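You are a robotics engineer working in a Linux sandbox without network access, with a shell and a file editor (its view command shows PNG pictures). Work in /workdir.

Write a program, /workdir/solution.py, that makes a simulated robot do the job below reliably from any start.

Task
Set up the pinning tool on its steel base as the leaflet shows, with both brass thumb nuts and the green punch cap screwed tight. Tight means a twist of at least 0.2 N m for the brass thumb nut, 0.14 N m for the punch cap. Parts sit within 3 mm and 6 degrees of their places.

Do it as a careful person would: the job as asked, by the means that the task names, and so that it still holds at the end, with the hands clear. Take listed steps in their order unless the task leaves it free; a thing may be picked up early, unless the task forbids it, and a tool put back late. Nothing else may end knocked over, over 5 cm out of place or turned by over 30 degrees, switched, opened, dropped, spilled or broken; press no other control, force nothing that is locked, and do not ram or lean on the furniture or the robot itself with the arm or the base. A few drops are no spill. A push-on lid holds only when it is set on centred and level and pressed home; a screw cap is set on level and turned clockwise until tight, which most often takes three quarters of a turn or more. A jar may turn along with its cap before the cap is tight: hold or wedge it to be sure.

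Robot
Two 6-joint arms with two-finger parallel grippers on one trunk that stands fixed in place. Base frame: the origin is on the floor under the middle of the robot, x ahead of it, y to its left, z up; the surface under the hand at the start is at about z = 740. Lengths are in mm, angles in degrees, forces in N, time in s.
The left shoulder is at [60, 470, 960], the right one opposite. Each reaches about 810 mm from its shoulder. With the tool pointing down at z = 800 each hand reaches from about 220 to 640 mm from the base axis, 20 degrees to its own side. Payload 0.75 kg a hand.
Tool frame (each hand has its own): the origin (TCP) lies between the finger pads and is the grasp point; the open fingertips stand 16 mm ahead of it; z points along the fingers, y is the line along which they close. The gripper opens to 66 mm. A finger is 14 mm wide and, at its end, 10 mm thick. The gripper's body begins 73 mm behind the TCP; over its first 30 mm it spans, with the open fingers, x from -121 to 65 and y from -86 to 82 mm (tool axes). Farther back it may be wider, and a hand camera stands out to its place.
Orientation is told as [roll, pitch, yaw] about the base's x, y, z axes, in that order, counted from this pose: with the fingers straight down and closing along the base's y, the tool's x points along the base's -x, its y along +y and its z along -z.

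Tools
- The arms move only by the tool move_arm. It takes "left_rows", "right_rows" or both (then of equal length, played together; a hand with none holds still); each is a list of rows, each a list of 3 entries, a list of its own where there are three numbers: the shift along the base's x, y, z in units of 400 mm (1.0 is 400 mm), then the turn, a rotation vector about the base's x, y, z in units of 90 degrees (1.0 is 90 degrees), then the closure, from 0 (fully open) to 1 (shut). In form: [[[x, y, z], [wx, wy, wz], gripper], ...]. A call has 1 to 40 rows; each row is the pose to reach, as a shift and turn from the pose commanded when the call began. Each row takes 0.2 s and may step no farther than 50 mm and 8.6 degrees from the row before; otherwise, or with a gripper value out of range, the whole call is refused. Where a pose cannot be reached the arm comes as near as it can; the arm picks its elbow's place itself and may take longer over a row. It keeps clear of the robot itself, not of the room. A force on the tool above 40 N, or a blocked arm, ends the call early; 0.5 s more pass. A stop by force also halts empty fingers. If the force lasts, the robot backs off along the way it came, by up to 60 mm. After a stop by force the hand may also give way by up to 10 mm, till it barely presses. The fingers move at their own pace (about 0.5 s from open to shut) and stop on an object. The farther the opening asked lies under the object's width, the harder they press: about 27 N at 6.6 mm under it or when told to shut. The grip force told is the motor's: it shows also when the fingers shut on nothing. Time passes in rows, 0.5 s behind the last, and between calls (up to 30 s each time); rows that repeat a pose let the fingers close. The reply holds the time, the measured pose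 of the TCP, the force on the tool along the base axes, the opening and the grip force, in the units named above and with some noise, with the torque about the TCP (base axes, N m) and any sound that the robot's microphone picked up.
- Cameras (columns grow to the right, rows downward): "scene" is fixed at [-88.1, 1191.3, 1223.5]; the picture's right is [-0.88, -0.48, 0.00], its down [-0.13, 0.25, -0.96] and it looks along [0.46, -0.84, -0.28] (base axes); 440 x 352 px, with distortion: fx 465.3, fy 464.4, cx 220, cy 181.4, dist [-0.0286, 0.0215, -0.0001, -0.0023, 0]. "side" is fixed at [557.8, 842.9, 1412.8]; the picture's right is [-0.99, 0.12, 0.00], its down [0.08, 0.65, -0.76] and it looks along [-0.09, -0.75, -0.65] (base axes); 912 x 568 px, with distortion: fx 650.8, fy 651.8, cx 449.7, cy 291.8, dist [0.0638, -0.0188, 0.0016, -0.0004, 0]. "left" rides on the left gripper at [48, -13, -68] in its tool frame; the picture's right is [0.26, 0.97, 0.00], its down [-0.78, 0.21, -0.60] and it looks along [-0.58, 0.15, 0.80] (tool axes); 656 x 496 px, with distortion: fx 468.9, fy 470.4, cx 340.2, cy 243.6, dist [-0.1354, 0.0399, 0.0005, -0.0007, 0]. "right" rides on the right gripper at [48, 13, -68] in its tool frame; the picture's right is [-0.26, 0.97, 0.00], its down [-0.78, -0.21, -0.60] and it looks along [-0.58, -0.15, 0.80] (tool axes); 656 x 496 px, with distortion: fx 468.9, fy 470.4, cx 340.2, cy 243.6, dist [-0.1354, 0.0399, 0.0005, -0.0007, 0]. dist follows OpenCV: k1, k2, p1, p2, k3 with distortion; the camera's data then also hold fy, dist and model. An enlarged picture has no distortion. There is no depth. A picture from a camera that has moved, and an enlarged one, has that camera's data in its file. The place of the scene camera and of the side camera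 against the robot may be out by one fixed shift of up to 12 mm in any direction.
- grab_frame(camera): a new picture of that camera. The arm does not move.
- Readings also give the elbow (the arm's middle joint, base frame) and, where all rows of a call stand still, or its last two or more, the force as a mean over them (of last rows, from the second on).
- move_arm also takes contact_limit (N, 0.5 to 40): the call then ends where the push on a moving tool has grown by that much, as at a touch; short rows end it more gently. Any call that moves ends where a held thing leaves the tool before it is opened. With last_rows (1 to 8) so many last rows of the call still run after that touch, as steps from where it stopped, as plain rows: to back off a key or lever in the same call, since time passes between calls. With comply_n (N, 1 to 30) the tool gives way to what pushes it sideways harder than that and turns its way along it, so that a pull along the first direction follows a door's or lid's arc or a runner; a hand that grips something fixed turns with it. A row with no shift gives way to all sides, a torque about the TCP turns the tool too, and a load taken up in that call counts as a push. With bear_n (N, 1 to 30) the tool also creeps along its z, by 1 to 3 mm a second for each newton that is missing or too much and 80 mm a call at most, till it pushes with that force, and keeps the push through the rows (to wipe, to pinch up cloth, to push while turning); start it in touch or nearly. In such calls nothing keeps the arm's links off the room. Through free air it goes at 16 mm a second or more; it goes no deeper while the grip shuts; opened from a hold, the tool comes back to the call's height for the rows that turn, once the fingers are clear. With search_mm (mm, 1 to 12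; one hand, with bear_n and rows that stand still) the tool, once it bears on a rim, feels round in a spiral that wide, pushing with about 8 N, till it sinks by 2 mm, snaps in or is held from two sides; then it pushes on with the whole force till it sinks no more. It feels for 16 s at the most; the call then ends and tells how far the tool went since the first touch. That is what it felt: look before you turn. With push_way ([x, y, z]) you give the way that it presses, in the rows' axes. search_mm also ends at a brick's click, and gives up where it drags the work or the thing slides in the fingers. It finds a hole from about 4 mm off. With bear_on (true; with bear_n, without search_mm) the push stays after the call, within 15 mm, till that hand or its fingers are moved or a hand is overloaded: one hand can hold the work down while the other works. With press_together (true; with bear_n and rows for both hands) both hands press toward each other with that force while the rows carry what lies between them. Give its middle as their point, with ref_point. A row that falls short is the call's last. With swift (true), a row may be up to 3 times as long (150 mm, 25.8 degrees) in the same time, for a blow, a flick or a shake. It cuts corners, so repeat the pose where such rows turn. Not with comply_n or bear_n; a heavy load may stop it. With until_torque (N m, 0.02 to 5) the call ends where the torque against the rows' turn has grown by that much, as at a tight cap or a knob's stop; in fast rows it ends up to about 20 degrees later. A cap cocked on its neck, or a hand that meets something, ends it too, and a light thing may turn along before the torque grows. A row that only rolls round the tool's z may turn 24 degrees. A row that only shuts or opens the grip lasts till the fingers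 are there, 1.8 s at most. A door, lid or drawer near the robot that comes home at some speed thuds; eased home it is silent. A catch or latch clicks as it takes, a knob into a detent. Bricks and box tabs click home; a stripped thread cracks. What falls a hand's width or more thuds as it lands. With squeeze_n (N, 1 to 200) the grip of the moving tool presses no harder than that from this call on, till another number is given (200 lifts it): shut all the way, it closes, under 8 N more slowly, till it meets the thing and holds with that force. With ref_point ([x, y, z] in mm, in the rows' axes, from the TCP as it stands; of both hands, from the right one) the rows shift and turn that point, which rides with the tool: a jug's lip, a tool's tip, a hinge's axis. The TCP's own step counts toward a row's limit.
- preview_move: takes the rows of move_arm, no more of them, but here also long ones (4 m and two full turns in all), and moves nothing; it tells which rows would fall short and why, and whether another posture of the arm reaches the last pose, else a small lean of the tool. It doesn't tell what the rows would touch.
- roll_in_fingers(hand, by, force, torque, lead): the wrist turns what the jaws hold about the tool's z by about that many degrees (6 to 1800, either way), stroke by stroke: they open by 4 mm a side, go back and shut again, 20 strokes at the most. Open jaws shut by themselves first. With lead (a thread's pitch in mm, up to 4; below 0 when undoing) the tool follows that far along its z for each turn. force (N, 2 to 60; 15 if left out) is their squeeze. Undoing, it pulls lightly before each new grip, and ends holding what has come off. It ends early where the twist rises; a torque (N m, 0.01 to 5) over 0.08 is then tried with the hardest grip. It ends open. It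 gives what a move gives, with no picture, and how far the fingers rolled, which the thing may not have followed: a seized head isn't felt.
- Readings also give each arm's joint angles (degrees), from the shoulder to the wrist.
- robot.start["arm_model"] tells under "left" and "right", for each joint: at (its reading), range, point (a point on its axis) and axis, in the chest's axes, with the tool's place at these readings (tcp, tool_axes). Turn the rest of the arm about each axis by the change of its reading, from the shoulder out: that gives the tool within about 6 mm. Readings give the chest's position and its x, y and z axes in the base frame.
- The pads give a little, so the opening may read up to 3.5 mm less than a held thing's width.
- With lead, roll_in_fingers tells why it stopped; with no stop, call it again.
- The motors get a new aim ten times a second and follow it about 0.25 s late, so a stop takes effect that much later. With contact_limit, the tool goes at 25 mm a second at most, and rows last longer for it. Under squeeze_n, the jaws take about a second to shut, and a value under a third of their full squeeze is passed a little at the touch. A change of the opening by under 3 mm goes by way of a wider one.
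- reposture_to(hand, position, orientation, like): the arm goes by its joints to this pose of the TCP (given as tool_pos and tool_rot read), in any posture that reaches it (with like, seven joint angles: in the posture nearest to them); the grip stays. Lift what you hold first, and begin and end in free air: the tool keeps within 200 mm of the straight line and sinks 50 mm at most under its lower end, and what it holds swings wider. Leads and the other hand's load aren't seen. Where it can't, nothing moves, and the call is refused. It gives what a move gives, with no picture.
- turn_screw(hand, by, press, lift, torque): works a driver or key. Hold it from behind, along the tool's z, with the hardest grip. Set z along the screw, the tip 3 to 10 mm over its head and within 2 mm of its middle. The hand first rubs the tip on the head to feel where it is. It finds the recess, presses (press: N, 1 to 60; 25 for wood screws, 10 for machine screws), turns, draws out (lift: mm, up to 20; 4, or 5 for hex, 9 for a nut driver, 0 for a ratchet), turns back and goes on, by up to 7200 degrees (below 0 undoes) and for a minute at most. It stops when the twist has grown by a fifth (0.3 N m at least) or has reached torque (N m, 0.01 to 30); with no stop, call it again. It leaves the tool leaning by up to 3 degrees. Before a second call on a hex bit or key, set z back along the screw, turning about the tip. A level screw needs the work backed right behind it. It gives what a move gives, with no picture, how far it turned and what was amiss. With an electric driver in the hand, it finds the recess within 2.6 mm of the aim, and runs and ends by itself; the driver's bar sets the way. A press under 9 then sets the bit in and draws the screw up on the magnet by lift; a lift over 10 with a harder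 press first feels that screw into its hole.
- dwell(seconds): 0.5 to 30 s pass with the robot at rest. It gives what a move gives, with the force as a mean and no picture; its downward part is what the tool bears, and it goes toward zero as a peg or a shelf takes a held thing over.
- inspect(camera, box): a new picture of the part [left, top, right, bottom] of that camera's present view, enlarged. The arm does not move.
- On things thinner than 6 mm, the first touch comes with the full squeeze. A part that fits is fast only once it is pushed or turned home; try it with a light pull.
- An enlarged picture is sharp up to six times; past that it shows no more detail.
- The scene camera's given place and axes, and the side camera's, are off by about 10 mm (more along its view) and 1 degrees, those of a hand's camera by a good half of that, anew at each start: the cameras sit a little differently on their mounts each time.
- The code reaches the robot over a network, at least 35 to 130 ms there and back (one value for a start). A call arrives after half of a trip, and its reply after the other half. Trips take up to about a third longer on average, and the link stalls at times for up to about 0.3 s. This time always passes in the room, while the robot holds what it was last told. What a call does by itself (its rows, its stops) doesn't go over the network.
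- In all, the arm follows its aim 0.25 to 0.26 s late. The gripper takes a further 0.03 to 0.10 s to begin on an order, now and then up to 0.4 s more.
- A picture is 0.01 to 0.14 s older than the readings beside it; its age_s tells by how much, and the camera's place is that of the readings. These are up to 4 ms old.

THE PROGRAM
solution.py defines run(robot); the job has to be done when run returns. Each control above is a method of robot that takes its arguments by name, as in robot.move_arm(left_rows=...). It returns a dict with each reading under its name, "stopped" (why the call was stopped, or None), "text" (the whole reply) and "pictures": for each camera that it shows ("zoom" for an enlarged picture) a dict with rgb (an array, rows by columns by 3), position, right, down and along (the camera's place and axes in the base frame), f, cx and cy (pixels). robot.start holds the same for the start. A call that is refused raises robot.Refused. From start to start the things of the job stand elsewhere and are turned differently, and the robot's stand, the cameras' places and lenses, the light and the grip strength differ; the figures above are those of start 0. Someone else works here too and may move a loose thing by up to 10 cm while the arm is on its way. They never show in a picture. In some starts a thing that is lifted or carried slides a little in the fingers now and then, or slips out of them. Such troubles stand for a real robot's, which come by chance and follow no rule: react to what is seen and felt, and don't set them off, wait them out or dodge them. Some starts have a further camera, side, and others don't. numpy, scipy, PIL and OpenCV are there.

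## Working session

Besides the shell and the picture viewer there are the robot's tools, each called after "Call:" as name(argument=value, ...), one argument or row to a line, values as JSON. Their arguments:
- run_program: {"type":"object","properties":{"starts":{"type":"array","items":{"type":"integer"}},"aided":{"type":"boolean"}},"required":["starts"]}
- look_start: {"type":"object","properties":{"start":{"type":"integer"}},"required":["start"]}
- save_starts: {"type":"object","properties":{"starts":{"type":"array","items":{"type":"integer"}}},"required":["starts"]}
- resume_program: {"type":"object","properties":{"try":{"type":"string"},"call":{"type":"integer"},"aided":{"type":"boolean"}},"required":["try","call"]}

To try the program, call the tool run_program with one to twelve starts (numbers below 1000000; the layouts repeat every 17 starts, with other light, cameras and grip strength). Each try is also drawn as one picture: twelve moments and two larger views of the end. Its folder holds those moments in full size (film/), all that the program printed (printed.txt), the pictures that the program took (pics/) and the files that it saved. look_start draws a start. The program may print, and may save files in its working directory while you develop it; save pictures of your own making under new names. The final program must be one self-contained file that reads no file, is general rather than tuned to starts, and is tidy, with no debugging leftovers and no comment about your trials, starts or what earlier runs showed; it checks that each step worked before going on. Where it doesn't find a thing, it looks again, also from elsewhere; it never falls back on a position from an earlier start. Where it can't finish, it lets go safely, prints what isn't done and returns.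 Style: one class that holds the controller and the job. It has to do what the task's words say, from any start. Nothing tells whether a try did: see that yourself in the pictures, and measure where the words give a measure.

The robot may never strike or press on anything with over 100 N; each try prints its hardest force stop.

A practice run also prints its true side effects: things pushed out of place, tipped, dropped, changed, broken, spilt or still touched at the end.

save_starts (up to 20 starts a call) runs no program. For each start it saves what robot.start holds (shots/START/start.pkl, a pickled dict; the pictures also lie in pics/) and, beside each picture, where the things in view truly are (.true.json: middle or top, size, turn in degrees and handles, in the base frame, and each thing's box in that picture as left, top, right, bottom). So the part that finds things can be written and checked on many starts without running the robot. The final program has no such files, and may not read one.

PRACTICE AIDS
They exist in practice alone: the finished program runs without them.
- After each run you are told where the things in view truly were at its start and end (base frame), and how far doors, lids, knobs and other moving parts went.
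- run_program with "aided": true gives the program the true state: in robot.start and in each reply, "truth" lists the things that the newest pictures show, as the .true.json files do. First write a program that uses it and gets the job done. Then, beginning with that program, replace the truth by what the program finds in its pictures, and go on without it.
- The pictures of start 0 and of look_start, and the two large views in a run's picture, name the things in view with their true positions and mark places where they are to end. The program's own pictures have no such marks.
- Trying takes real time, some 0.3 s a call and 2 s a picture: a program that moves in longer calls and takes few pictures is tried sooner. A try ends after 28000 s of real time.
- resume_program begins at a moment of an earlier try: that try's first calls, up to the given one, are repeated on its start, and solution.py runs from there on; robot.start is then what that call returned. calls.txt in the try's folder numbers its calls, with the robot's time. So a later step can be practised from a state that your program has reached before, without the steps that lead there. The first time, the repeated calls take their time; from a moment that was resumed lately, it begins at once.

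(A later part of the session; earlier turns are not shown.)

```bash
cd /workdir; cat src/a_head.py src/d_job.py
```

```text
"""Sets up the pinning tool on its base, guided by the two hand cameras.

Known shapes are fitted to the edges in the pictures. One Kalman filter holds the pose of
every thing together with the errors of the joints and of the camera mounts. Each part is
picked up, measured in the fingers, brought over its place, felt in and checked.
Lengths are in mm; angles are in radians unless a name or a comment says degrees.
"""
from contextlib import contextmanager, suppress
from itertools import product
from types import SimpleNamespace as Record

import cv2
import numpy as np

DEG = np.pi / 180
HANDS = ("left", "right")
X, Y, Z = np.eye(3)


def varied(record, **changes):
    return Record(**{**vars(record), **changes})


# ---------------------------------------------------------------- rigid motions


def rot(vector):
    return cv2.Rodrigues(np.array(vector, float))[0]


def unrot(matrix):
    return cv2.Rodrigues(np.ascontiguousarray(matrix))[0].ravel()


def pose(position=(0, 0, 0), turn=(0, 0, 0)):
    T = np.eye(4)
    T[:3, :3], T[:3, 3] = rot(turn), position
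    return T


def spin(axis, degrees):
    return pose(turn=axis * degrees * DEG)


def twist(six):
    return pose(six[:3], six[3:])


def untwist(T):
    return np.r_[T[:3, 3], unrot(T[:3, :3])]


def inv(T):
    return np.linalg.inv(T)


def apply(T, points):
    return points @ np.swapaxes(T[..., :3, :3], -1, -2) + T[..., None, :3, 3]


def adjoint(T):
    R = T[:3, :3]
    return np.block([[R, np.cross(T[:3, 3], R.T).T], [np.zeros((3, 3)), R]])


def spread(shift, rise, tilt, turn):
    """Covariance of a pose: sideways, along z, tilt and turn about z (degrees)."""
    return np.diag(np.square([shift, shift, rise, tilt * DEG, tilt * DEG, turn * DEG]))


def own_axes(T):
    """Turns a twist told along the world's axes into one along the pose's own."""
    return np.kron(np.eye(2), T[:3, :3].T)


def middle_of(form, T):
    return apply(T, form.middle[None])[0]


def raised(T, height):
    return pose(height * Z) @ T


def norm(vectors):
    return np.sqrt(np.einsum("...i,...i", vectors, vectors))


# ---------------------------------------------------------------- the arms

SHOULDER = {"left": np.array([60.0, 470.0, 960.0]), "right": np.array([60.0, -470.0, 960.0])}
UPPER_ARM, FOREARM, WRIST = np.array([59.55, 0, 300]), 300.0, 199.74
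JOINT_AXES = (Z, Y, Y, Z, Y, Z)
JOINT_LOW = np.radians([-110, -60, 29, -100, 12, -170])
JOINT_HIGH = np.radians([110, 68.5, 165, 100, 121, 170])
JOINT_STOP = np.radians([174, 69.9, 177, 174, 125.5, 174.5])
SLACK = np.radians([0.28, 0.65, 0.45, 0.06, 0.06, 0.3])
SAG = np.array([0, 10, 5.3, 0, 1, 0])
STIFFNESS = np.array([250, 250, 227, 57, 57, 57]) * 1000.0
WANDER = 0.08 * DEG
OPEN = 66.0
DOWN = np.diag([-1.0, 1, -1, 1])


def chain(hand, q):
    """The tool's pose, and a point on and the direction of each joint's axis."""
    T, points, axes = pose(SHOULDER[hand]), [], []
    for angle, axis, link in zip(q, JOINT_AXES, (0 * Z, 0 * Z, UPPER_ARM, FOREARM * Z, 0 * Z, 0 * Z)):
        T = T @ pose(link, axis * angle)
        points.append(T[:3, 3])
        axes.append(T[:3, :3] @ axis)
    return T @ pose(WRIST * Z), np.array(points), np.array(axes)


def forward(hand, q):
    return chain(hand, q)[0]


def inverse(hand, T):
    """Joint angles for one tool pose or a stack of them; out of reach gives a straight arm."""
    R = T[..., :3, :3]
    wrist = T[..., :3, 3] - WRIST * R[..., 2] - SHOULDER[hand]
    upper, kink = norm(UPPER_ARM), np.arctan2(UPPER_ARM[0], UPPER_ARM[2])
    waist = np.arctan2(wrist[..., 1], wrist[..., 0])
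    bend = np.arccos(np.clip((norm(wrist) ** 2 - upper**2 - FOREARM**2) / (2 * upper * FOREARM), -1, 1))
    lean = np.arctan2(norm(wrist[..., :2]), wrist[..., 2])
    lean = lean - np.arctan2(FOREARM * np.sin(bend), upper + FOREARM * np.cos(bend))
    cw, sw, cp, sp = np.cos(waist), np.sin(waist), np.cos(lean + bend), np.sin(lean + bend)
    axes = np.array([[cw * cp, sw * cp, -sp], [-sw, cw, 0 * cw], [cw * sp, sw * sp, cp]])
    M = np.moveaxis(axes, (0, 1), (-2, -1)) @ R
    return np.stack([waist, lean - kink, bend + kink, np.arctan2(M[..., 1, 2], M[..., 0, 2]),
                     np.arccos(np.clip(M[..., 2, 2], -1, 1)), np.arctan2(M[..., 2, 1], -M[..., 2, 0])], -1)


def within_limits(q, beyond=0):
    return ((q > JOINT_LOW - beyond) & (q < JOINT_HIGH + beyond)).all(-1)


def hand_balls(hand, opening):
    """The hand as balls (x, y, z, radius) in the tool's frame; the first twelve are the fingertips."""
    finger = ((10, 2.5, 5, 5), (4, 4, 5, 5), (-3, 6, 6, 6), (-13, 8, 10, 8), (-25, 11, 13, 10), (-40, 13, 17, 14),
              (-60, 13, 17, 16))
    return np.array([(a * x, b * (opening / 2 + y), z, r) for z, x, y, r in finger for a in (-1, 1) for b in (-1, 1)]
                    + [(x, y, -89, 18) for x in (-24, 17) for y in range(-70, 71, 28)]
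                    + [(51, -13 if hand == "left" else 13, -85, 19), (-60, 0, -118, 30), (-95, 0, -118, 30)]
                    + [(0, 0, z, 40) for z in (-130, -165, -200)], float)


def pointing_down(position, yaw, lean=0):
    """Tool pose with the camera on the side opposite to the direction yaw (degrees)."""
    return pose(position) @ spin(Z, yaw) @ spin(Y, -lean) @ DOWN


# ---------------------------------------------------------------- what the parts are and where they go

KINDS = {"leaflet": (1, "grey"), "rack": (1, "blue"), "base": (1, "grey"), "nest": (1, "orange"),
         "bush": (1, "brass"), "clamp": (2, "grey"), "nut": (2, "brass"), "pillar": (2, "grey"),
         "spring": (2, "yellow"), "bar": (1, "grey"), "punch": (1, "grey"), "cap": (1, "green")}
LANDMARKS = ("base", "rack", "bar", "nest")
SMALL_PARTS = ("spring", "cap", "nut", "bush", "clamp", "punch")
# Dull parts show only this share of the edges that others do.
FAINT = {"punch": 0.88, "cap": 0.9}
UPRIGHT = np.eye(4)


def tipped(kind, axis, degrees):
    """The pose in which a part, tipped by this angle, rests on the table with its middle over the origin."""
    form, T = SHAPES[kind], spin(axis, degrees)
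    return pose([*-apply(T, form.middle[None])[0, :2], -apply(T, form.edges[:, :3])[:, 2].min()]) @ T


# How a thing can rest on the table; the first way is the one in which it is laid out.
RESTS = {kind: [UPRIGHT] for kind in KINDS}
RESTS.update({kind: [tipped(kind, axis, degrees) for degrees in angles] for kind, axis, angles in (
    ("bush", Y, (0, 90)), ("clamp", X, (0, 90)), ("nut", Y, (0, 90, 180, 44)), ("pillar", Y, (90, 0)),
    ("spring", Y, (0, 90)), ("punch", Y, (82.2, 180)), ("cap", Y, (0, 90)))})
# How a fallen part can also lean on something or stand in a hole.
PROPPED = {kind: [tipped(kind, Y, degrees) for degrees in angles]
           for kind, angles in (("pillar", (72, 55)), ("punch", (0, 58, 112)), ("spring", (64,)), ("bush", (62,)))}
REVERSIBLE = ("bush", "pillar", "spring")

# Ways to hold a part: the point held, the closing axis (None: any across a round part), the
# width there, how far the fingertips go below that point, and a penalty.
GRIPS = {
    "nest": [((x, 0, 7), Y, 58, 5, abs(x) / 4) for x in (0, -24, 24)],
    "bush": [((0, 0, 19.5), None, 16, 5.5, 0), ((0, 0, 12), None, 16, 3, 4), ((0, 0, 12), Z, 24, 3, 4)],
    "clamp": [((0, 0, 5.5), Y, 20, 4, 0), ((0, 0, 5.5), X, 44, 4, 1)],
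    "nut": [((0, 0, 9.5), None, 27.6, 6.5, 0)],
    "pillar": [((0, 0, 62), None, 12, 14, 0), ((0, 0, 76), None, 12, 8, 4)],
    "spring": [((0, 0, 29), None, 21.8, 12, 0), ((0, 0, 33), None, 21.8, 4, 4)],
    "bar": [((0, 0, 8), Y, 44, 6, 0), ((0, -8, 20), None, 20, 4.5, 12)],
    "punch": [((0, 0, 40), None, 14.8, 6, 0)],
    "cap": [((0, 0, 14), None, 31.6, 9, 0)],
}
SPARE_GRIPS = {
    "nest": [((x, 0, 7), Y, 58, 5, 12) for x in (-35, 35)],
    "clamp": [((x, 0, 5.5), Y, 20, 4, 8) for x in (-15, 15)] + [((x, 0, 4.5), Z, 9, 6, 8) for x in (-14, 14)],
    "pillar": [((0, 0, z), None, 12, 4, 8) for z in (42.5, 52, 81)],
    "spring": [((0, 0, 20), None, 21.8, 3, 8), ((0, 0, 20), Z, 40, 3, 10)],
    "bar": [((x, 0, 8), Y, 44, 6, 14) for x in (-25, 25)],
    "punch": [((0, 0, z), None, 7.9, 3, 8) for z in (14, 24)] + [((0, 0, 22), Z, 44, 3, 12)],
    "cap": [((0, 0, 30), None, 14.4, 3, 8)],
}
LEANS = np.arange(-44, 53, 4)
PAD = np.array([(x, 0, z) for x in np.linspace(-6, 8, 8) for z in np.linspace(-10, 16, 27)])
STANDOFF, RELEASE = 50, 9
SYMMETRIES = {kind: np.array([spin(Z, yaw) for yaw in range(0, 360, 15 if form.round else 360)])
              for kind, form in SHAPES.items()}
SYMMETRIES["clamp"] = np.array([UPRIGHT, spin(Z, 180)])

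# The leaflet's steps: the kind of part, what it sits on and its place there, how far above that
# place it meets each pin or hole, and how far above it the part is let go.
STEPS = [Record(kind=kind, support=support, place=(x, y, z), entries=entries, release=release)
         for kind, support, xs, y, z, entries, release in (
             ("nest", "base", [0], -3, 20, [9.7], 0),
             ("bush", "nest", [0], 17, 0, [12], 0),
             ("clamp", "base", [-56, 56], -22, 32, [24], 0),
             ("nut", "base", [-56, 56], -22, 41, [15], 7),
             ("pillar", "base", [-68, 68], 22, 5, [15], 0),
             ("spring", "base", [-68, 68], 22, 20, [70], 0),
             ("bar", "base", [0], 22, 60, [30], 0),
             ("punch", "bar", [0], -8, -10, [34], 7),
             ("cap", "bar", [0], -8, 14, [20, 10], 4.5))
         for x in xs]
SCREWS = {"nut": Record(point=(0, 0, 13.5), dip=6, width=27.6, opening=43, tight=0.2),
          "cap": Record(point=(0, 0, 17), dip=9, width=31.6, opening=47, tight=0.14)}
PATIENCE = 8
# Sideways offsets of the successive tries at feeling a part in.
FEELS = [pose(reach * rot(angle * DEG * Z) @ X) for reach, angle in (
    (0, 0), (0, 0), (1.6, 0), (1.6, 120), (1.6, 240), (2.6, 60), (2.6, 180), (2.6, 300))]

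# Hand poses for looking over the table: x, y toward the arm's own side, z, yaw and lean in degrees.
SURVEYS = [[(330, 560, 970, -85, 0), (570, 580, 965, -85, 0), (480, 400, 970, -5, 0), (520, 280, 955, -150, 0),
            (420, 330, 960, -85, 0), (430, 160, 965, -20, -5), (350, 120, 960, -75, 0)],
           [(330, 480, 965, 0, -10), (560, 500, 955, -20, 5), (560, 420, 955, -120, 0), (400, 560, 960, -120, 0),
            (280, 300, 965, 0, -12), (520, 200, 955, -70, 5), (280, 110, 965, -10, -12), (400, 250, 955, 80, 0)]]
PARK = (300, 540, 1020, 0, 0)


class PinningToolJob:
    """Controller for both arms, the estimate of the scene, and the steps of the leaflet."""

    def __init__(self, robot):
        self.robot = robot
        self.troubles = (RuntimeError, ValueError, robot.Refused)
        self.table = 740.0
        self.arms, self.views, self.guesses, self.planned = {}, [], [], []
        for index, hand in enumerate(HANDS):
            tool = self.tool_reading(robot.start, hand)
            mount = inv(tool) @ camera_pose(robot.start["pictures"][hand])
            q = inverse(hand, tool)
            self.arms[hand] = Record(q=q, aim=q, command=q, q_seen=q, bias=np.zeros(6),
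                                     closure=0.0, width=OPEN, told_mount=mount, mount=mount, offset=np.zeros(6),
                                     wander=np.zeros(6), slot=1 + 18 * index, held=None, parked=False,
                                     synced=False, angles=robot.start[hand + "_joint angles"], force=np.zeros(3),
                                     mishaps=[])
        self.things = [Record(name=f"{kind} {number + 1}" if count > 1 else kind, kind=kind, form=SHAPES[kind],
                              pose=None, holder=None, placed=None, score=0, doubted=False,
                              whereabouts=np.array([430, 0, self.table]))
                       for kind, (count, _) in KINDS.items() for number in range(count)]
        for index, thing in enumerate(self.things):
            thing.slot = slice(37 + 6 * index, 43 + 6 * index)
        self.reset_covariance()

    def of(self, kind):
        return [thing for thing in self.things if thing.kind == kind]

    def known(self):
        return [thing for thing in self.things if thing.pose is not None]

    def log(self, *words):
        pass

    # ------------------------------------------------------------ the estimate

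    def reset_covariance(self):
        """State: table height; per arm joint offsets, their wander and the camera mount; all things."""
        arm = np.r_[np.radians([1.5, 1.2, 1.2, 3, 2, 2]), [WANDER] * 6, [0.4] * 3, [0.15 * DEG] * 3]
        self.covariance = np.diag(np.r_[0.5, arm, arm, np.zeros(6 * len(self.things))] ** 2)
        for thing in self.known():
            if thing.kind != "pillar":
                self.set_down(thing, thing.pose, spread(30, 0.1, 0.1, 5))

    def derive(self, thing, T, rates, covariance):
        """Gives a thing a new pose, whose error follows the state by these rates and has a part of its own."""
        change = np.eye(len(self.covariance))
        change[thing.slot] = rates
        thing.pose, self.covariance = T, change @ self.covariance @ change.T
        self.covariance[thing.slot, thing.slot] += covariance

    def set_down(self, thing, T, covariance, support=None):
        """Sets a thing on the table or on a support, with an uncertainty told along the world's axes."""
        own, rates = own_axes(T), np.zeros((6, len(self.covariance)))
        if support is None:
            rates[:, 0] = own[:, 2]
        else:
            rates[:, support.slot] = adjoint(inv(T) @ support.pose)
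        self.derive(thing, T, rates, own @ covariance @ own.T)
        if thing.kind == "rack":
            for pillar, x in zip(self.of("pillar"), (-58, 58)):
                self.set_down(pillar, T @ pose([x, 0, 6]), spread(0.3, 0.2, 0.6, 1), thing)

    def jog(self):
        """Work on the tool may have shifted the base, the bar or a single part a little, with what is on it."""
        fitted = [thing for thing in self.things if thing.placed]
        groups = [(thing, [], spread(0.2, 0.2, 0.5, 0.4)) for thing in fitted]
        groups += [(self.of("base")[0], fitted, spread(0.6, 0, 0, 0.3))]
        groups += [(bar, [thing for thing in fitted if thing.placed.support == "bar"], spread(0.6, 0.2, 0, 0.3))
                   for bar in self.of("bar") if bar.placed]
        for carrier, riders, covariance in groups:
            rates = np.zeros((len(self.covariance), 6))
            for thing in (carrier, *riders):
                rates[thing.slot] = adjoint(inv(thing.pose) @ carrier.pose)
            self.covariance += rates @ covariance @ rates.T

    def tool(self, hand, q=None):
        """Where the tool truly is at these joint readings."""
        arm = self.arms[hand]
        return forward(hand, (arm.q if q is None else q) + arm.offset + arm.wander)

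    def joints_for(self, hand, T):
        """The joint readings at which the tool truly has this pose."""
        return inverse(hand, T) - self.arms[hand].offset - self.arms[hand].wander

    def place_of(self, thing):
        return self.tool(thing.holder) @ thing.pose if thing.holder else thing.pose

    def on_tool(self, hand, q, frame):
        """The pose of a frame that rides with the tool, and how its error depends on the state."""
        arm = self.arms[hand]
        tool, points, axes = chain(hand, q + arm.offset + arm.wander)
        joints = adjoint(inv(tool @ frame)) @ np.c_[np.cross(points, axes), axes].T
        rates = np.zeros((6, len(self.covariance)))
        rates[:, arm.slot:arm.slot + 12] = np.c_[joints, joints]
        return tool @ frame, rates

    def camera(self, view):
        arm = self.arms[view.hand]
        T, rates = self.on_tool(view.hand, view.q, arm.mount)
        rates[:, arm.slot + 12:arm.slot + 18] = np.eye(6)
        return T, rates

    def correct(self, rates, result):
        """Kalman update with the information that a fit has gained."""
        shared = self.covariance @ rates.T
        gain = shared @ inv(np.eye(6) + result.information @ rates @ shared)
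        change = gain @ result.pull
        self.covariance -= gain @ result.information @ shared.T
        self.covariance = (self.covariance + self.covariance.T) / 2
        self.table += change[0]
        for arm in self.arms.values():
            offset, wander, mount = change[arm.slot:arm.slot + 18].reshape(3, 6)
            arm.offset, arm.wander, arm.mount = arm.offset + offset, arm.wander + wander, arm.mount @ twist(mount)
        for thing in self.known():
            thing.pose = thing.pose @ twist(change[thing.slot])

    def let_wander(self, hand, q):
        """Part of the joints' error is new after a change of posture."""
        arm = self.arms[hand]
        kept = 0.95 * np.exp(-norm(q - arm.q_seen) / (30 * DEG))
        part = slice(arm.slot + 6, arm.slot + 12)
        self.covariance[part] *= kept
        self.covariance[:, part] *= kept
        self.covariance[part, part] += (1 - kept**2) * WANDER**2 * np.eye(6)
        arm.wander, arm.q_seen = arm.wander * kept, q

    # ------------------------------------------------------------ seeing

    def make_view(self, hand, picture):
        arm = self.arms[hand]
        return Record(hand=hand, width=arm.width, q=inverse(hand, camera_pose(picture) @ inv(arm.told_mount)),
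                      field=edge_field(picture["rgb"]), colours=colour_masks(picture["rgb"]),
                      size=np.array(picture["rgb"].shape[1::-1]),
                      focal=np.array([picture["f"], picture.get("fy", picture["f"])]),
                      centre=np.array([picture["cx"], picture["cy"]]), dist=picture.get("dist", np.zeros(5)))

    def take_view(self, hand):
        view = self.make_view(hand, self.robot.grab_frame(camera=hand)["pictures"][hand])
        self.arms[hand].q = view.q
        return view

    def cover(self, view, apart=(), margin=0.5):
        """A test of which camera-frame points lie behind the fingers or behind other things."""
        mount, camera = self.arms[view.hand].mount, self.camera(view)[0]
        others = [(thing.form, inv(thing.pose) @ (mount if thing.holder else camera)) for thing in self.known()
                  if all(thing is not other for other in apart) and thing.holder in (None, view.hand)]

        def covered(points):
            result = behind_fingers(view.width, mount[:3, 3], apply(mount, points), margin + 0.3)
            for form, T in others:
                local, eye = apply(T, points), T[:3, 3]
                near = norm(np.cross(local - eye, form.middle - eye)) < (form.radius + 4) * norm(local - eye)
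                if near.any():
                    result[near] |= hidden(form.solids, eye, local[near], margin)
            return result
        return covered

    def expect(self, view, thing):
        """A thing's pose in the camera's frame, and how its error depends on the state."""
        arm = self.arms[view.hand]
        camera, rates = self.camera(view)
        if thing.holder:
            camera, rates[:, arm.slot:arm.slot + 12] = arm.mount, 0
        C = inv(camera) @ thing.pose
        rates = -adjoint(inv(C)) @ rates
        rates[:, thing.slot] += np.eye(6)
        return C, rates

    def sight(self, view, thing, C, covariance, enough=400):
        """The fit of a thing's shape, or None if too little of it can be in view."""
        middle = middle_of(thing.form, C)
        if (np.abs(middle[:2]) > middle[2] * np.array([0.9, 0.65]) + 1.4 * thing.form.radius).any():
            return None
        result = fit(view, thing.form, C, covariance, self.cover(view, [thing]))
        if result is None or result.length < 60 or (result.share < 0.3 and result.length < enough):
            return None
        result.score /= FAINT.get(thing.kind, 1)
        return result

    def track(self, view, thing, doubts=()):
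        """Refines a thing's pose in a view; a doubt (a shift, a wider spread) is taken up if the fit gains by it."""
        C, rates = self.expect(view, thing)
        covariance = rates @ self.covariance @ rates.T
        best = plain = self.sight(view, thing, C, covariance, 150)
        taken = (np.zeros(6), 0)
        settled = not plain or (plain.score > 0.77 and thing.placed and thing.form.round)
        for shift, doubt in () if settled else doubts:
            result = self.sight(view, thing, C @ twist(shift), covariance + doubt)
            needed = max(GOOD_FIT, plain.score + 0.07, best.score + 0.03)
            if result and result.score > needed and result.length > 0.6 * plain.length:
                self.log("doubt", thing.name, best and best.score, result.score, untwist(inv(C) @ result.pose) * [1, 1, 1, 57, 57, 57])
                best, taken = result, (shift, doubt)
        thing.score = best.score if best else 0
        if thing.score > GOOD_FIT:
            thing.pose = thing.pose @ twist(taken[0])
            self.covariance[thing.slot, thing.slot] += taken[1]
            self.correct(rates, best)
            thing.doubted = False
        elif best and best.score < 0.3 and (best.share > 0.6 and best.length > 120 or best.length > 600):
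            self.log("doubted", thing.name, best.score, best.share, best.length)
            thing.doubted = True

    def absorb(self, view, doubts=None):
        """Refines the estimate with every known thing in the view; doubts are given by name."""
        self.let_wander(view.hand, view.q)
        for thing in sorted(self.known(), key=lambda thing: (not thing.holder, -thing.form.radius)):
            thing.score = 0
            if thing.kind != "leaflet" and thing.holder in (None, view.hand):
                self.track(view, thing, (doubts or {}).get(thing.name, ()))

    def calibrate_mount(self, views):
        """Finds how a camera sits on its hand from the outline of the fingers."""
        arm = self.arms[views[0].hand]
        doubt = adjoint(arm.told_mount) @ spread(5.5, 5.5, 0.6, 0.6) @ adjoint(arm.told_mount).T
        best = (0, arm.told_mount)
        for first in range(len(views)):
            C, covariance, scores = inv(arm.told_mount), doubt, []
            for view in views[first:] + views[:first]:
                result = fit(view, finger_outline(view.width, view.hand), C, covariance,
                             lambda points: np.zeros(len(points), bool))
                scores.append(result.score if result else 0)
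                if scores[-1] > 0.6:
                    C, covariance = result.pose, inv(inv(covariance) + 0.2 * result.information)
            best = max(best, (np.mean(scores), inv(C)), key=lambda entry: entry[0])
            if min(scores) > 0.75:
                break
        arm.mount = best[1]
        self.log("mount", best[0])
```

```bash
cd /workdir; ls runs/028_start61/pics | tail -40 | tr '\n' ' '; cat dev/x1.py; cat dev/jt.py; cat dev/fresh.py | head -60
```

```text
353_left.json 353_left.png 381_left.json 381_left.png 410_left.json 410_left.png 439_left.json 439_left.png 448_left.json 448_left.png 449_left.json 449_left.png 452_left.json 452_left.png 454_left.json 454_left.png 456_left.json 456_left.png 458_left.json 458_left.png 461_left.json 461_left.png 463_left.json 463_left.png 465_left.json 465_left.png 467_left.json 467_left.png 472_left.json 472_left.png 475_left.json 475_left.png 482_left.json 482_left.png 484_left.json 484_left.png 486_left.json 486_left.png 493_left.json 493_left.png # x1.py run:n[,n..] ... -> overlay sheet of looks
import sys; sys.path.insert(0,'/workdir/dev')
from looks import *
ims=[]
for a in sys.argv[2:]:
    run,ns=a.split(':'); E={e[0]:e for e in looks(run)}
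    for n in ns.split(','):
        n=max(k for k in E if k<=int(n)); job,v=restore(E[n]); im=draw(job,v,None,1); cv2.putText(im,f'{run} {n}',(4,16),0,.5,(0,255,255),1); ims.append(im)
sheet(ims,int(sys.argv[1]),'/tmp/m.png')
from off import *
L=readlog('/workdir/runs/'+sys.argv[1])
for d in L:
    c=d.get('ctl')
    if c and int(sys.argv[2])<=d['n']<=int(sys.argv[3]):
        h=c['hand']; e=forward(h,c['q'])[:3,3]-forward(h,c['aim'])[:3,3]
        print(d['n'],h[0],len(d['kw'][h+'_rows']),'q',np.degrees(c['q']).round(1),'q-aim',np.degrees(c['q']-c['aim']).round(2),'cmd-q',np.degrees(c['command']-c['q']).round(2),'b',np.degrees(c['bias']).round(1),'e',e.round(1),'z',d[h+'_tool_pos'][2],'F',d[h+'_ft_force'],'w',d[h+'_width'])
import sys; sys.path.insert(0,'/workdir/dev')
from harness import *
def run(robot):
    job=Dev(Rec(robot)); guarded(job,job.run)
```

```bash
cd /workdir; python3 - <<'E'
import cv2,numpy as np
ns=[448,449,452,454,456,458,461,463,465,467,472,475,482,484,486,493]
ims=[]
for n in ns:
    im=cv2.imread(f'runs/028_start61/pics/{n}_left.png'); im=cv2.resize(im,(492,372)); cv2.putText(im,str(n),(4,16),0,.6,(0,255,255),2); ims.append(im)
cv2.imwrite('/tmp/m.png',np.vstack([np.hstack(ims[i:i+4]) for i in range(0,16,4)]))
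E
```

```text
(no output)
```

View /tmp/m.png

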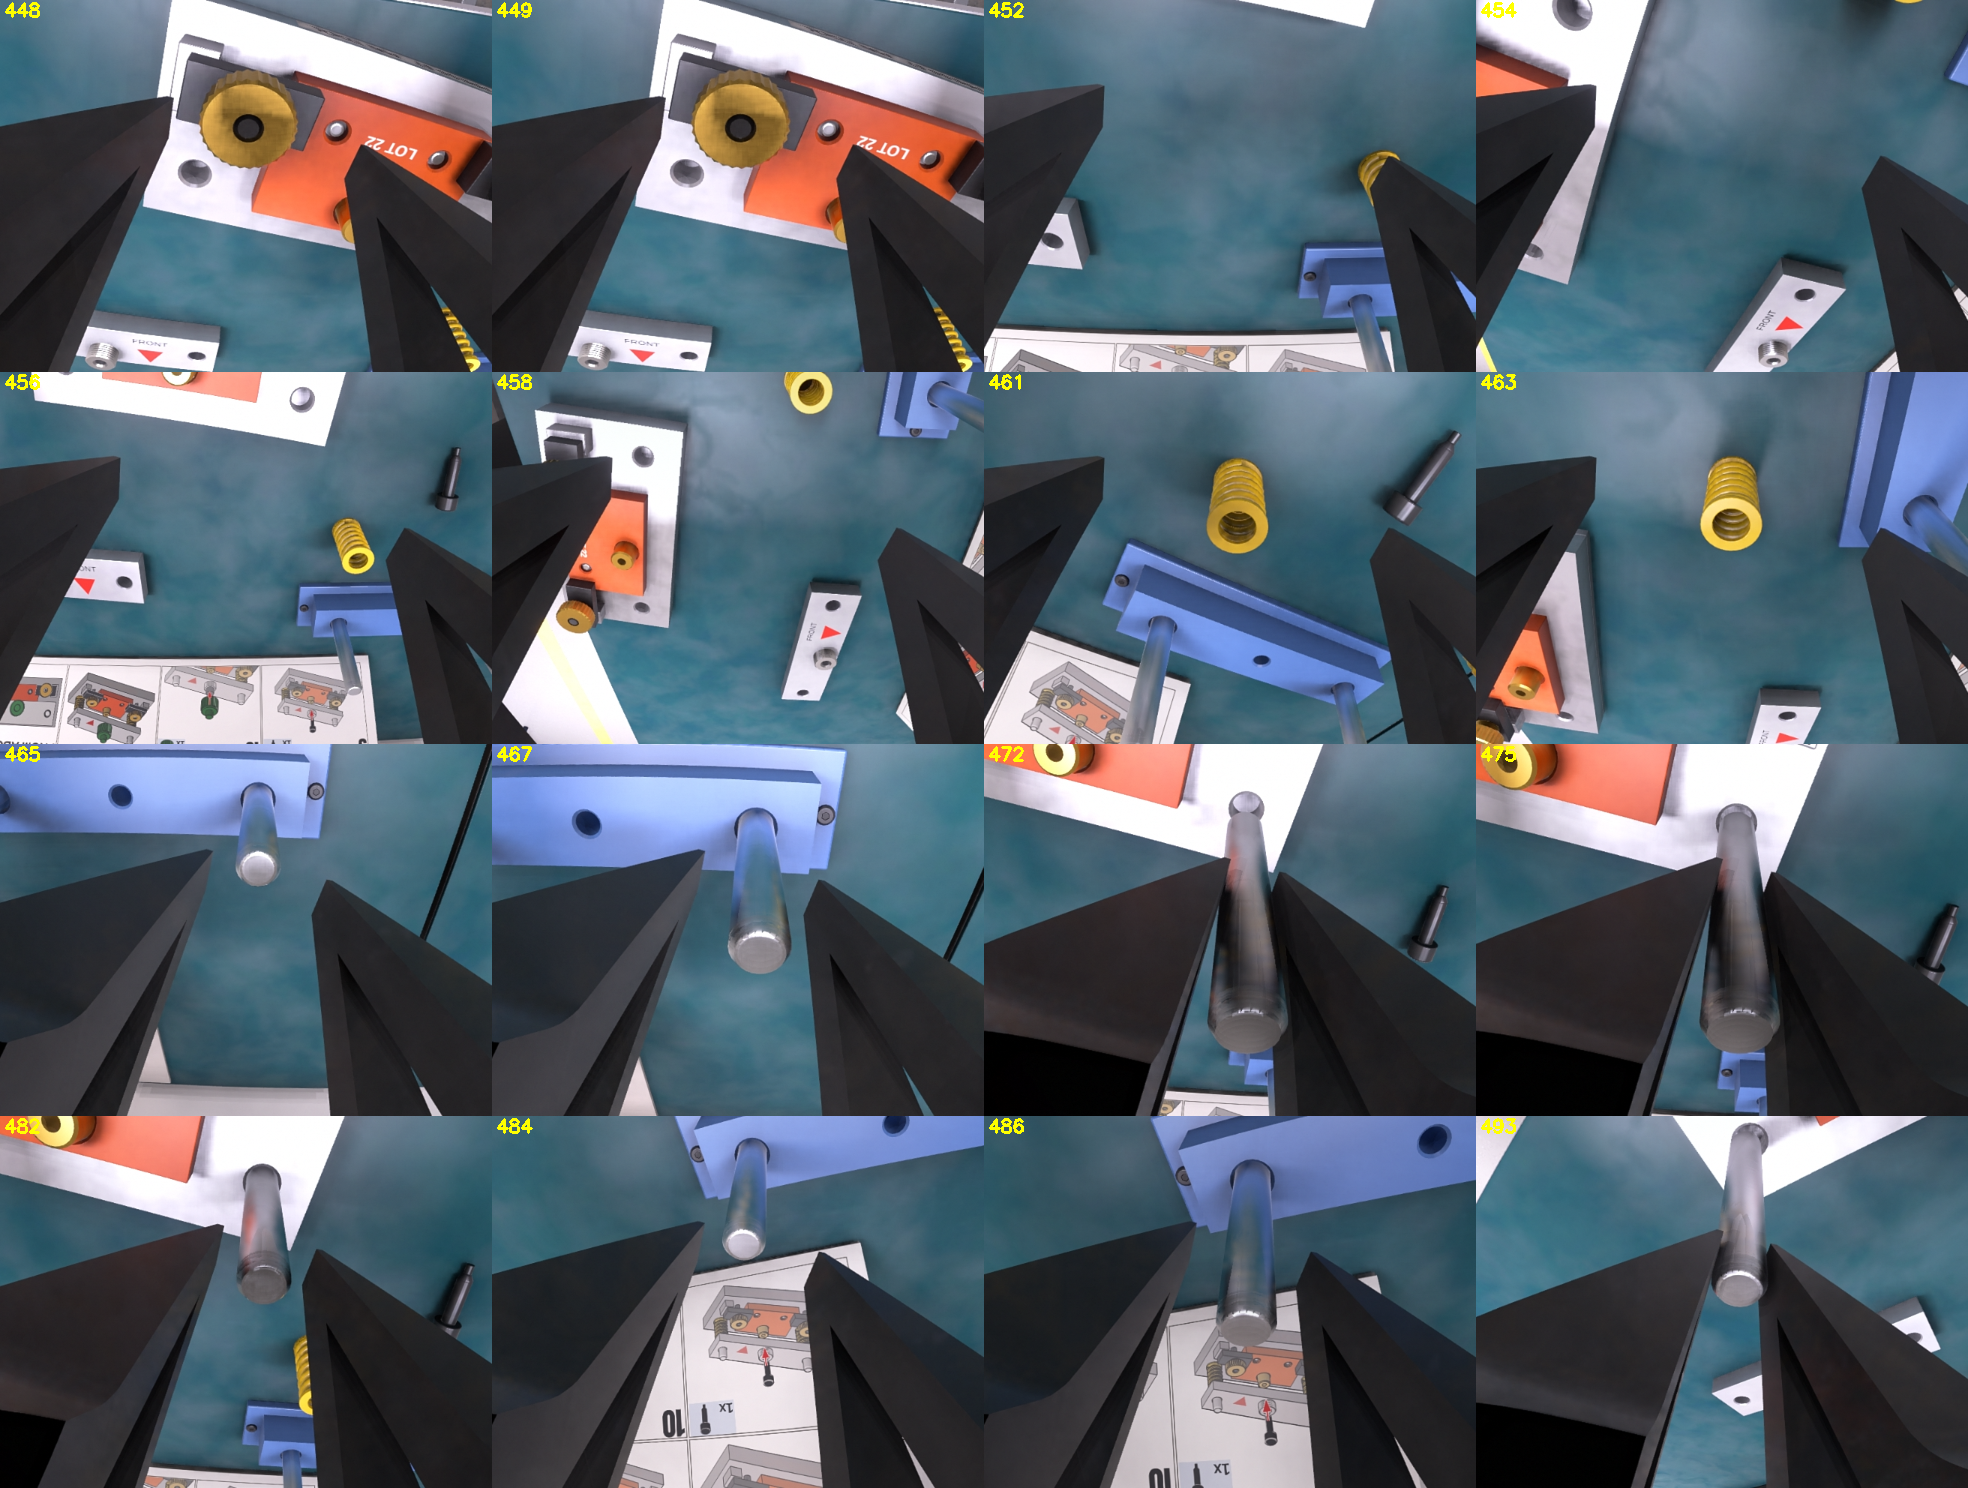

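```bash
cd /workdir; cat src/b_shapes.py | sed -n 1,171p
```

```text
# ---------------------------------------------------------------- shapes


def shape(boxes=(), turned=(), holes=(), lines=(), step=1.5):
    """Edges and solids of a thing.

    boxes: (x, y, length, width, bottom, top); turned: (x, y, [(radius, z), ...]) from the
    bottom up; holes: (x, y, radius, z, 1 on top or -1 below); lines: polylines facing up.
    An edge point is (place, its stretch of the edge, the normals of its two faces).
    """
    edges, flanks, solids = [], [], []

    def line(a, b, first, second):
        count = max(2, round(norm(b - a) / step))
        edges.extend([*(a + (b - a) * (i + 0.5) / count), *((b - a) / count), *first, *second] for i in range(count))

    def circle(x, y, radius, z, first, second):
        count = max(16, round(2 * np.pi * radius / step))
        for angle in np.arange(count) * 2 * np.pi / count:
            out = np.array([np.cos(angle), np.sin(angle), 0])
            edges.append([*([x, y, z] + radius * out), *(np.cross(Z, out) * 2 * np.pi * radius / count),
                          *(first[0] * out + first[1] * Z), *(second[0] * out + second[1] * Z)])

    for x, y, length, width, bottom, top in boxes:
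        middle, half = np.array([x, y, (bottom + top) / 2]), np.array([length, width, top - bottom]) / 2
        solids.append([0, *middle, *half])
        for along, u, v in ((X, Y, Z), (Y, Z, X), (Z, X, Y)):
            for a, b in ((u, v), (u, -v), (-u, v), (-u, -v)):
                line(middle + half * (a + b - along), middle + half * (a + b + along), a, b)
    for x, y, profile in turned:
        points = np.array([(0, profile[0][1]), *profile, (0, profile[-1][1])], float)
        runs = np.diff(points, axis=0)
        normals = np.c_[runs[:, 1], -runs[:, 0]] / norm(runs)[:, None]
        for i in range(1, len(runs)):
            circle(x, y, *points[i], normals[i - 1], normals[i])
            if runs[i, 1] > 0:
                radius, count = min(points[i:i + 2, 0]), max(1, round(runs[i, 1] / step))
                solids.append([1, x, y, points[i:i + 2, 1].mean(), radius, radius, runs[i, 1] / 2])
                flanks.extend([x, y, *(points[i] + runs[i] * (k + 0.5) / count), *(runs[i] / count)]
                              for k in range(count))
    for x, y, radius, z, up in holes:
        circle(x, y, radius, z, (0, up), (0, up))
    for polyline in lines:
        for a, b in zip(polyline, polyline[1:]):
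            line(np.array(a, float), np.array(b, float), Z, Z)
    edges, solids = np.array(edges), np.array(solids)
    low, high = edges[:, :3].min(0), edges[:, :3].max(0)
    return Record(edges=edges, flanks=np.reshape(flanks, (-1, 6)), solids=solids, round=not boxes,
                  middle=(low + high) / 2, size=high - low, radius=norm(edges[:, :3] - (low + high) / 2).max())


def both_sides(x, *rest):
    return [(-x, *rest), (x, *rest)]


def through(holes, thickness):
    return [(*hole, z, up) for hole in holes for z, up in ((0, -1), (thickness, 1))]


SHAPES = {
    "base": shape([(0, 0, 176, 92, 0, 20), *both_sides(75, -22, 14, 24, 20, 32)],
                  both_sides(56, -22, [(3.9, 20), (3.9, 54.3), (2.9, 56)])
                  + both_sides(22, -18, [(4, 20), (4, 27.7), (2.2, 29.7)]),
                  both_sides(68, 22, 7.2, 20, 1), step=3),
    "rack": shape([(0, 0, 180, 48, 0, 6), (0, 0, 156, 32, 6, 26)], holes=[(0, 0, 4.5, 26, 1)], step=3),
    "leaflet": shape([(0, 163, 420, 326, -110, 0)], step=50),
    "nest": shape([(0, 0, 84, 58, 0, 12)], holes=through([*both_sides(22, -15, 5.2), (0, 17, 9.2)], 12), step=2),
    "bush": shape(turned=[(0, 0, [(7, 0), (8, 1), (8, 23), (7, 24)])], holes=through([(0, 0, 2.85)], 24)),
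    "clamp": shape([(0, 0, 44, 20, 0, 9)], holes=through([(0, 0, 5.4)], 9)),
    "nut": shape(turned=[(0, 0, [(8, 0), (8, 5.5), (13.7, 5.5), (13.7, 13.6), (12.9, 15)])],
                 holes=through([(0, 0, 4.4)], 15)),
    "pillar": shape(turned=[(0, 0, [(4.9, 0), (6, 1.6), (6, 83.4), (4.9, 85)])]),
    "spring": shape(turned=[(0, 0, [(10.9, 0), (10.9, 40)])], holes=through([(0, 0, 6.75)], 40)),
    "bar": shape([(0, 0, 164, 44, 0, 14)], [(0, -8, [(11, 14), (11, 23), (10, 24)])],
                 through(both_sides(68, 0, 7), 14) + [(0, -8, 5.3, 24, 1)],
                 [[(23, 0.7, 14), (42.7, 0.7, 14), (34, -17.4, 14), (23, 0.7, 14)]], step=2.5),
    "punch": shape(turned=[(0, 0, [(1.8, 0), (1.8, 4.9), (3.95, 7.8), (3.95, 34), (7.4, 34), (7.4, 44)])]),
    "cap": shape(turned=[(0, 0, [(15.55, 0), (15.3, 21.8), (13.85, 23.4), (7, 23.4), (7, 33.9), (5.9, 35)])]),
}
# The robot's deck and the feet of its arms, with the room that it keeps round them.
BODY = Record(pose=np.eye(4), holder=None, form=shape(
    [(35, 0, 306, 1300, 700, 848)], [(60, y, [(116, 848), (116, 913)]) for y in (-470, 470)], step=200))


def finger_corners(width, side):
    """The four corners at a finger's tip and the four 38 mm behind them, in the tool's frame."""
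    sections = ((16.1, 8.3, -1.85, -0.07, 1.52), (-22, 15.2, -16.3, 4.08, 19.53))
    return np.array([[(x, side * (width / 2 + y), z)
                      for x, y in ((front, inner), (front, outer), (back, outer), (back, inner))]
                     for z, front, back, inner, outer in sections])


def finger_outline(width, hand):
    """The fingers' outline as their own camera sees it, in the form of a shape."""
    rows = []
    for side in (-1, 1):
        tip, root = finger_corners(width, side)
        lines = [(tip[1], root[1], 20), (tip[0], tip[1], 2)]
        if width > 45 or (side > 0) == (hand == "left"):
            lines += [(tip[3], root[3], 20), (tip[0], tip[3], 6)]
        rows += [[*(a + (b - a) * (i + 0.5) / count), *((b - a) / count), *X, *X]
                 for a, b, count in lines for i in range(count)]
    return Record(edges=np.array(rows), flanks=np.zeros((0, 6)), solids=np.zeros((0, 7)), middle=0 * Z)


def behind_fingers(width, eye, points, margin=0.8):
    """Which of the points (tool frame) the fingers hide from the eye."""
    covered = np.zeros(len(points), bool)
    for side in (-1, 1):
        root = np.array([[(x, side * (width / 2 + y), z) for x, y in ((r, inner), (r, 60), (-r, 60), (-r, inner))]
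                         for z, r, inner in ((-22, 16, 4.2), (-50, 24, 7))])
        for tip, base in (finger_corners(width, side), root):
            normals = np.vstack([np.cross(base - tip, np.roll(base, 1, 0) - base), Z, Z])
            anchors = np.vstack([tip, tip[0], base[0]])
            outward = np.sign(((anchors - (tip + base).mean(0) / 2) * normals).sum(1))
            normals *= (outward / norm(normals))[:, None]
            gap, rate = ((anchors - eye) * normals).sum(1) + margin, (points - eye) @ normals.T + 1e-9
            enter = np.where(rate < 0, gap / rate, 0).max(1)
            covered |= enter < np.minimum(np.where(rate > 0, gap / rate, 1).min(1), 1)
    return covered


def hidden(solids, eye, points, margin=-0.25):
    """Which of the points the boxes and upright cylinders hide from the eye."""
    ray = (points - eye)[:, None] + 1e-9
    start, half, is_round = eye - solids[:, 1:4], solids[:, 4:] + margin, solids[:, 0] > 0
    a, b = (-half - start) / ray, (half - start) / ray
    near, far = np.minimum(a, b), np.maximum(a, b)
    square, cross = (ray[..., :2] ** 2).sum(-1), (ray[..., :2] * start[:, :2]).sum(-1)
    root = np.sqrt(np.maximum(cross**2 - square * ((start[:, :2] ** 2).sum(1) - half[:, 0] ** 2), 0))
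    enter = np.maximum(near[..., 2], np.where(is_round, (-cross - root) / square, near[..., :2].max(-1)))
    leave = np.minimum(far[..., 2], np.where(is_round, (root - cross) / square, far[..., :2].min(-1)))
    return ((enter < leave) & (leave > 0) & (enter < 1)).any(1)


def distance(solids, points):
    """Signed distance from each point to the nearest of the solids."""
    nearest = np.inf
    for is_round, *middle, length, width, height in solids:
        x, y, z = np.moveaxis(np.abs(points - middle), -1, 0)
        beyond = np.array([np.hypot(x, y) - length, z - height] if is_round else [x - length, y - width, z - height])
        outside = np.sqrt(np.square(np.maximum(beyond, 0)).sum(0))
        nearest = np.minimum(nearest, outside + np.minimum(beyond.max(0), 0))
    return nearest


def part_balls(form):
    """A part as balls (x, y, z, radius): its edges, thinned out."""
    points = np.vstack([form.edges[:, :3], form.flanks[:, [0, 1, 3]]])
    points = points[np.unique(np.round(points / 12), axis=0, return_index=True)[1]]
    return np.c_[points, np.full(len(points), 3.0)]


def outline(form, eye):
    """Points of the edges and of the silhouette seen from the eye, and their stretches; blunt edges count less."""
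    edges = form.edges
    sight = (eye - edges[:, :3]) / norm(eye - edges[:, :3])[:, None]
    faces = np.array([(sight * edges[:, 6:9]).sum(1), (sight * edges[:, 9:]).sum(1)]) > 0.03
    faint = faces.all(0) & (np.abs((edges[:, 6:9] * edges[:, 9:]).sum(1) - 0.74) < 0.24)
    edges = np.c_[edges[:, :3], edges[:, 3:6] * np.where(faint, 0.3, 1)[:, None]][faces.any(0)]
    x, y, radius, z, widen, rise = form.flanks.T
    cosine = (radius + widen / rise * (eye[2] - z)) / (np.hypot(eye[0] - x, eye[1] - y) + 1e-9)
    for side in (-1, 1):
        angle = np.arctan2(eye[1] - y, eye[0] - x) + side * np.arccos(np.clip(cosine, -1, 1))
        c, s = np.cos(angle), np.sin(angle)
        flank = np.c_[x + radius * c, y + radius * s, z, widen * c, widen * s, rise]
        edges = np.vstack([edges, flank[np.abs(cosine) < 0.95]])
    edges = edges[~hidden(form.solids, eye, edges[:, :3])]
    return edges[:, :3], edges[:, 3:]
```

```bash
cd /workdir; ls runs | sed 's/_.*//' | sort | uniq -c | tr '\n' ' '; echo; grep -h "doubt " runs/02[3-7]_*/printed.txt | head -70 | cut -c1-200; cat dev/harness.py; cat dev/chaos.py
```

```text
      1 002       2 003       1 004       1 005       2 006       1 007       1 008       7 009       2 010       1 011       1 012       1 013       1 014       1 015       1 016       1 017       1 018       1 019       8 020       8 021       6 022       2 023       6 024       8 025       2 026      12 027      12 028 
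import fcntl,resource,sys,pickle,time,traceback,os
os.environ.setdefault('OMP_NUM_THREADS','1')
sys.path[:0]=['/workdir','/workdir/dev']
from main import *
import main
Trouble=RuntimeError
cv2.setNumThreads(1)
np.set_printoptions(precision=2,suppress=True,linewidth=220)
NAME={'tool base':'base','nest block':'nest','anvil bush':'bush','strap clamp':'clamp','brass thumb nut':'nut','guide pillar':'pillar','die spring':'spring','top bar':'bar','punch':'punch','punch cap':'cap','leaflet':'leaflet'}
class Rec:
    def __init__(s,robot,n=0): s._r=robot; s.start=robot.start; s.Refused=robot.Refused; s.n=n; s.L=[]; s.f=open('log.txt','w',buffering=1); s.truth=[]; s.t=0; s.L.append({**{k:v for k,v in robot.start.items() if k!='pictures'},'name':'start','n':n,'pics':{c:{k:v for k,v in p.items() if k!='rgb'} for c,p in robot.start.get('pictures',{}).items()}})
    def flush(s):
        with open('log.pkl','ab') as f: pickle.dump(s.L,f)
        s.L=[]
    def __getattr__(s,name):
        def call(**kw):
            rep=getattr(s._r,name)(**kw); s.n+=1; s.t=rep.get('t',s.t)
            d={k:v for k,v in rep.items() if k!='pictures'}; d['pics']={c:{k:v for k,v in p.items() if k!='rgb'} for c,p in rep.get('pictures',{}).items()}
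            d.update(name=name,n=s.n,kw=kw); s.L.append(d)
            if rep.get('truth'): s.truth=rep['truth']
            txt=rep.get('text','')
            extra=[l for l in txt.split('\n') if l and not l.startswith(('t:','left_','right_','chest','truth','stops so far')) and 'joints allow' not in l]
            if name!='grab_frame' and extra: s.f.write(f'{s.n} TEXT {extra}\n')
            return rep
        return call
def fmt(w):
    if isinstance(w,(float,np.floating)): return f'{w:.2f}'
    return str(w).replace('np.float64','').replace('\n',' ')
def snapshot(job):
    forms=[t.form for t in job.things]
    for t in job.things: t.form=None
    r=pickle.dumps((job.arms,job.things,job.table,job.covariance.astype(np.float32)))
    for t,f in zip(job.things,forms): t.form=f
    return r
class Dev(PinningToolJob):
    def do_step(s,step):
        super().do_step(step); s.truth([step.kind,'base']); s.checkpoint(step.kind+str(step.place[0]))
    def candidates(s,*a):
        with open(f'/tmp/lock{os.getpid()%2}','w') as f:
            fcntl.flock(f,fcntl.LOCK_EX); return super().candidates(*a)
    def survey(s):
        super().survey(); s.truth(); s.checkpoint('survey')
    def recover(s):
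        s.truth(); s.checkpoint('recover'); super().recover()
    def debug_stroke(s,hand,k): pass
    def log(s,*w): s.robot.f.write(f'{s.robot.n} '+' '.join(fmt(x) for x in w)+'\n')
    def play(s,hand,commands,*a,**k):
        r=super().play(hand,commands,*a,**k); arm=s.arms[hand]
        s.robot.L[-1]['ctl']=dict(hand=hand,command=commands[-1].copy(),q=arm.q.copy(),aim=arm.aim.copy(),bias=arm.bias.copy(),off=arm.offset+arm.wander,held=arm.held and arm.held.name)
        return r
    def absorb(s,view,doubts=None):
        r=super().absorb(view,doubts)
        if doubts is not None and s.robot.L: s.robot.L[-1]['state']=snapshot(s); s.robot.L[-1]['view']={k:v for k,v in vars(view).items() if k not in('rgb','field','colours')}
        return r
    def truth(s,kinds=None):
        s.log('TRUTH',[(NAME[t['name']],t['centre'],t['yaw'],t['tilt'],t['foot_top_z']) for t in s.robot.truth if t['name'] in NAME and (not kinds or NAME[t['name']] in kinds)])
    def checkpoint(s,tag):
        s.log('CHECKPOINT',tag,'t',s.robot.t,'cpu',time.process_time(),'MB',resource.getrusage(0).ru_maxrss//1000)
        d={k:v for k,v in vars(s).items() if k not in('robot','views','troubles')}
        if s.views and not os.path.exists('views.pkl'): pickle.dump(s.views,open('views.pkl','wb'))
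        pickle.dump(d,open(f'ck_{s.robot.n}.pkl','wb')); s.robot.flush()
    @classmethod
    def resume(cls,robot,run,n):
        s=cls.__new__(cls); vars(s).update(pickle.load(open(f'/workdir/runs/{run}/ck_{n}.pkl','rb'))); s.robot=Rec(robot,n); vars(s).setdefault('guesses',[]); s.troubles=(RuntimeError,ValueError,robot.Refused)
        s.views=pickle.load(open(f'/workdir/runs/{run}/views.pkl','rb'))
        for h,a in s.arms.items():
            for k,v in dict(synced=True,angles=robot.start[h+'_joint angles'],force=np.zeros(3),mishaps=[]).items(): vars(a).setdefault(k,v)
        for t in s.things:
            t.form=SHAPES[t.kind]
            if isinstance(t.placed,Record): t.placed=[x for x in STEPS if x.kind==t.kind and x.place[0]==t.placed.place[0]][0]
            for k,v in dict(last=None,doubted=False,lost=False,score=0).items(): vars(t).setdefault(k,v)
        return s
def guarded(job,f):
    try: f()
    except Exception: tb=traceback.format_exc(); job.log(tb); print(tb[-600:])
    job.checkpoint('end')

class Chaos(Dev):
    """drops every part once on its way"""
    def __init__(s,robot,kinds=None,screw=False):
        super().__init__(robot); s.dropped=set(); s.kinds=kinds; s.screw=screw
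        s.rng=np.random.default_rng(int(abs(robot.start['left_tool_pos'][0]*1000+robot.start['right_tool_pos'][1]*77))+int(time.time())//3600)
    def travel(s,hand,T,opening=None):
        t=s.arms[hand].held
        if t and t.name not in s.dropped and (s.kinds is None or t.kind in s.kinds):
            s.dropped.add(t.name); s.frac=s.rng.uniform(0,.35) if s.rng.random()<.65 else s.rng.uniform(.35,.9); s.log('CHAOS',t.name,s.frac)
        try: super().travel(hand,T,opening)
        finally: s.frac=None
    frac=None
    shove=True
    def insert(s,thing,step,option):
        if s.shove and thing.name in s.dropped:
            s.shove=False
            if s.rng.random()<.4:
                b=s.of('base')[0]; a=s.rng.uniform(0,6.28); b.pose=pose(s.rng.uniform(25,80)*np.array([np.cos(a),np.sin(a),0]))@b.pose@spin(Z,s.rng.uniform(-15,15)); s.log('SHOVE',b.pose[:3,3])
        return super().insert(thing,step,option)
    def play(s,hand,commands,*a,**k):
        if s.frac is None or not s.arms[hand].held: return super().play(hand,commands,*a,**k)
        n=min(int(s.frac*len(commands)),34); s.frac=None; real=s.robot._r
        class Fake:
            def move_arm(_,**kw):
                rows=kw[hand+'_rows'][:n+4]; rows=[[r[0],r[1],r[2] if i<n else max(0,1-(s.arms[hand].width+14)/66)] for i,r in enumerate(rows)]
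                rep=dict(real.move_arm(**{hand+'_rows':rows})); rep['stopped']=rep['stopped'] or 'fake drop'; return rep
        s.robot._r=Fake()
        try: return super().play(hand,commands,*a,**k)
        finally: s.robot._r=real
    def tighten(s,thing,step):
        return super().tighten(thing,step) if s.screw else 'left'
    def check_clamp(s,hand,nut):
        if s.screw: super().check_clamp(hand,nut)
    def persist(s,action,*a):
        try: return super().persist(action,*a)
        except Trouble as t:
            s.log('GAVEUP',t); print('GAVEUP',t)
            if action.__name__!='do_step' or a[0].kind in('nest','pillar','bar') or any(x.held for x in s.arms.values()): raise
    def search(s,thing):
        super().search(thing); s.log('SEARCH',thing.name,None if thing.pose is None else (middle_of(thing.form,thing.pose).round(),thing.pose[:3,2].round(2))); s.truth([thing.kind]); s.checkpoint('search')
import sys; sys.path.insert(0,'/workdir/dev')
from harness import *
main.PATIENCE=5
def run(robot):
    job=Chaos(Rec(robot)); guarded(job,job.run)
```

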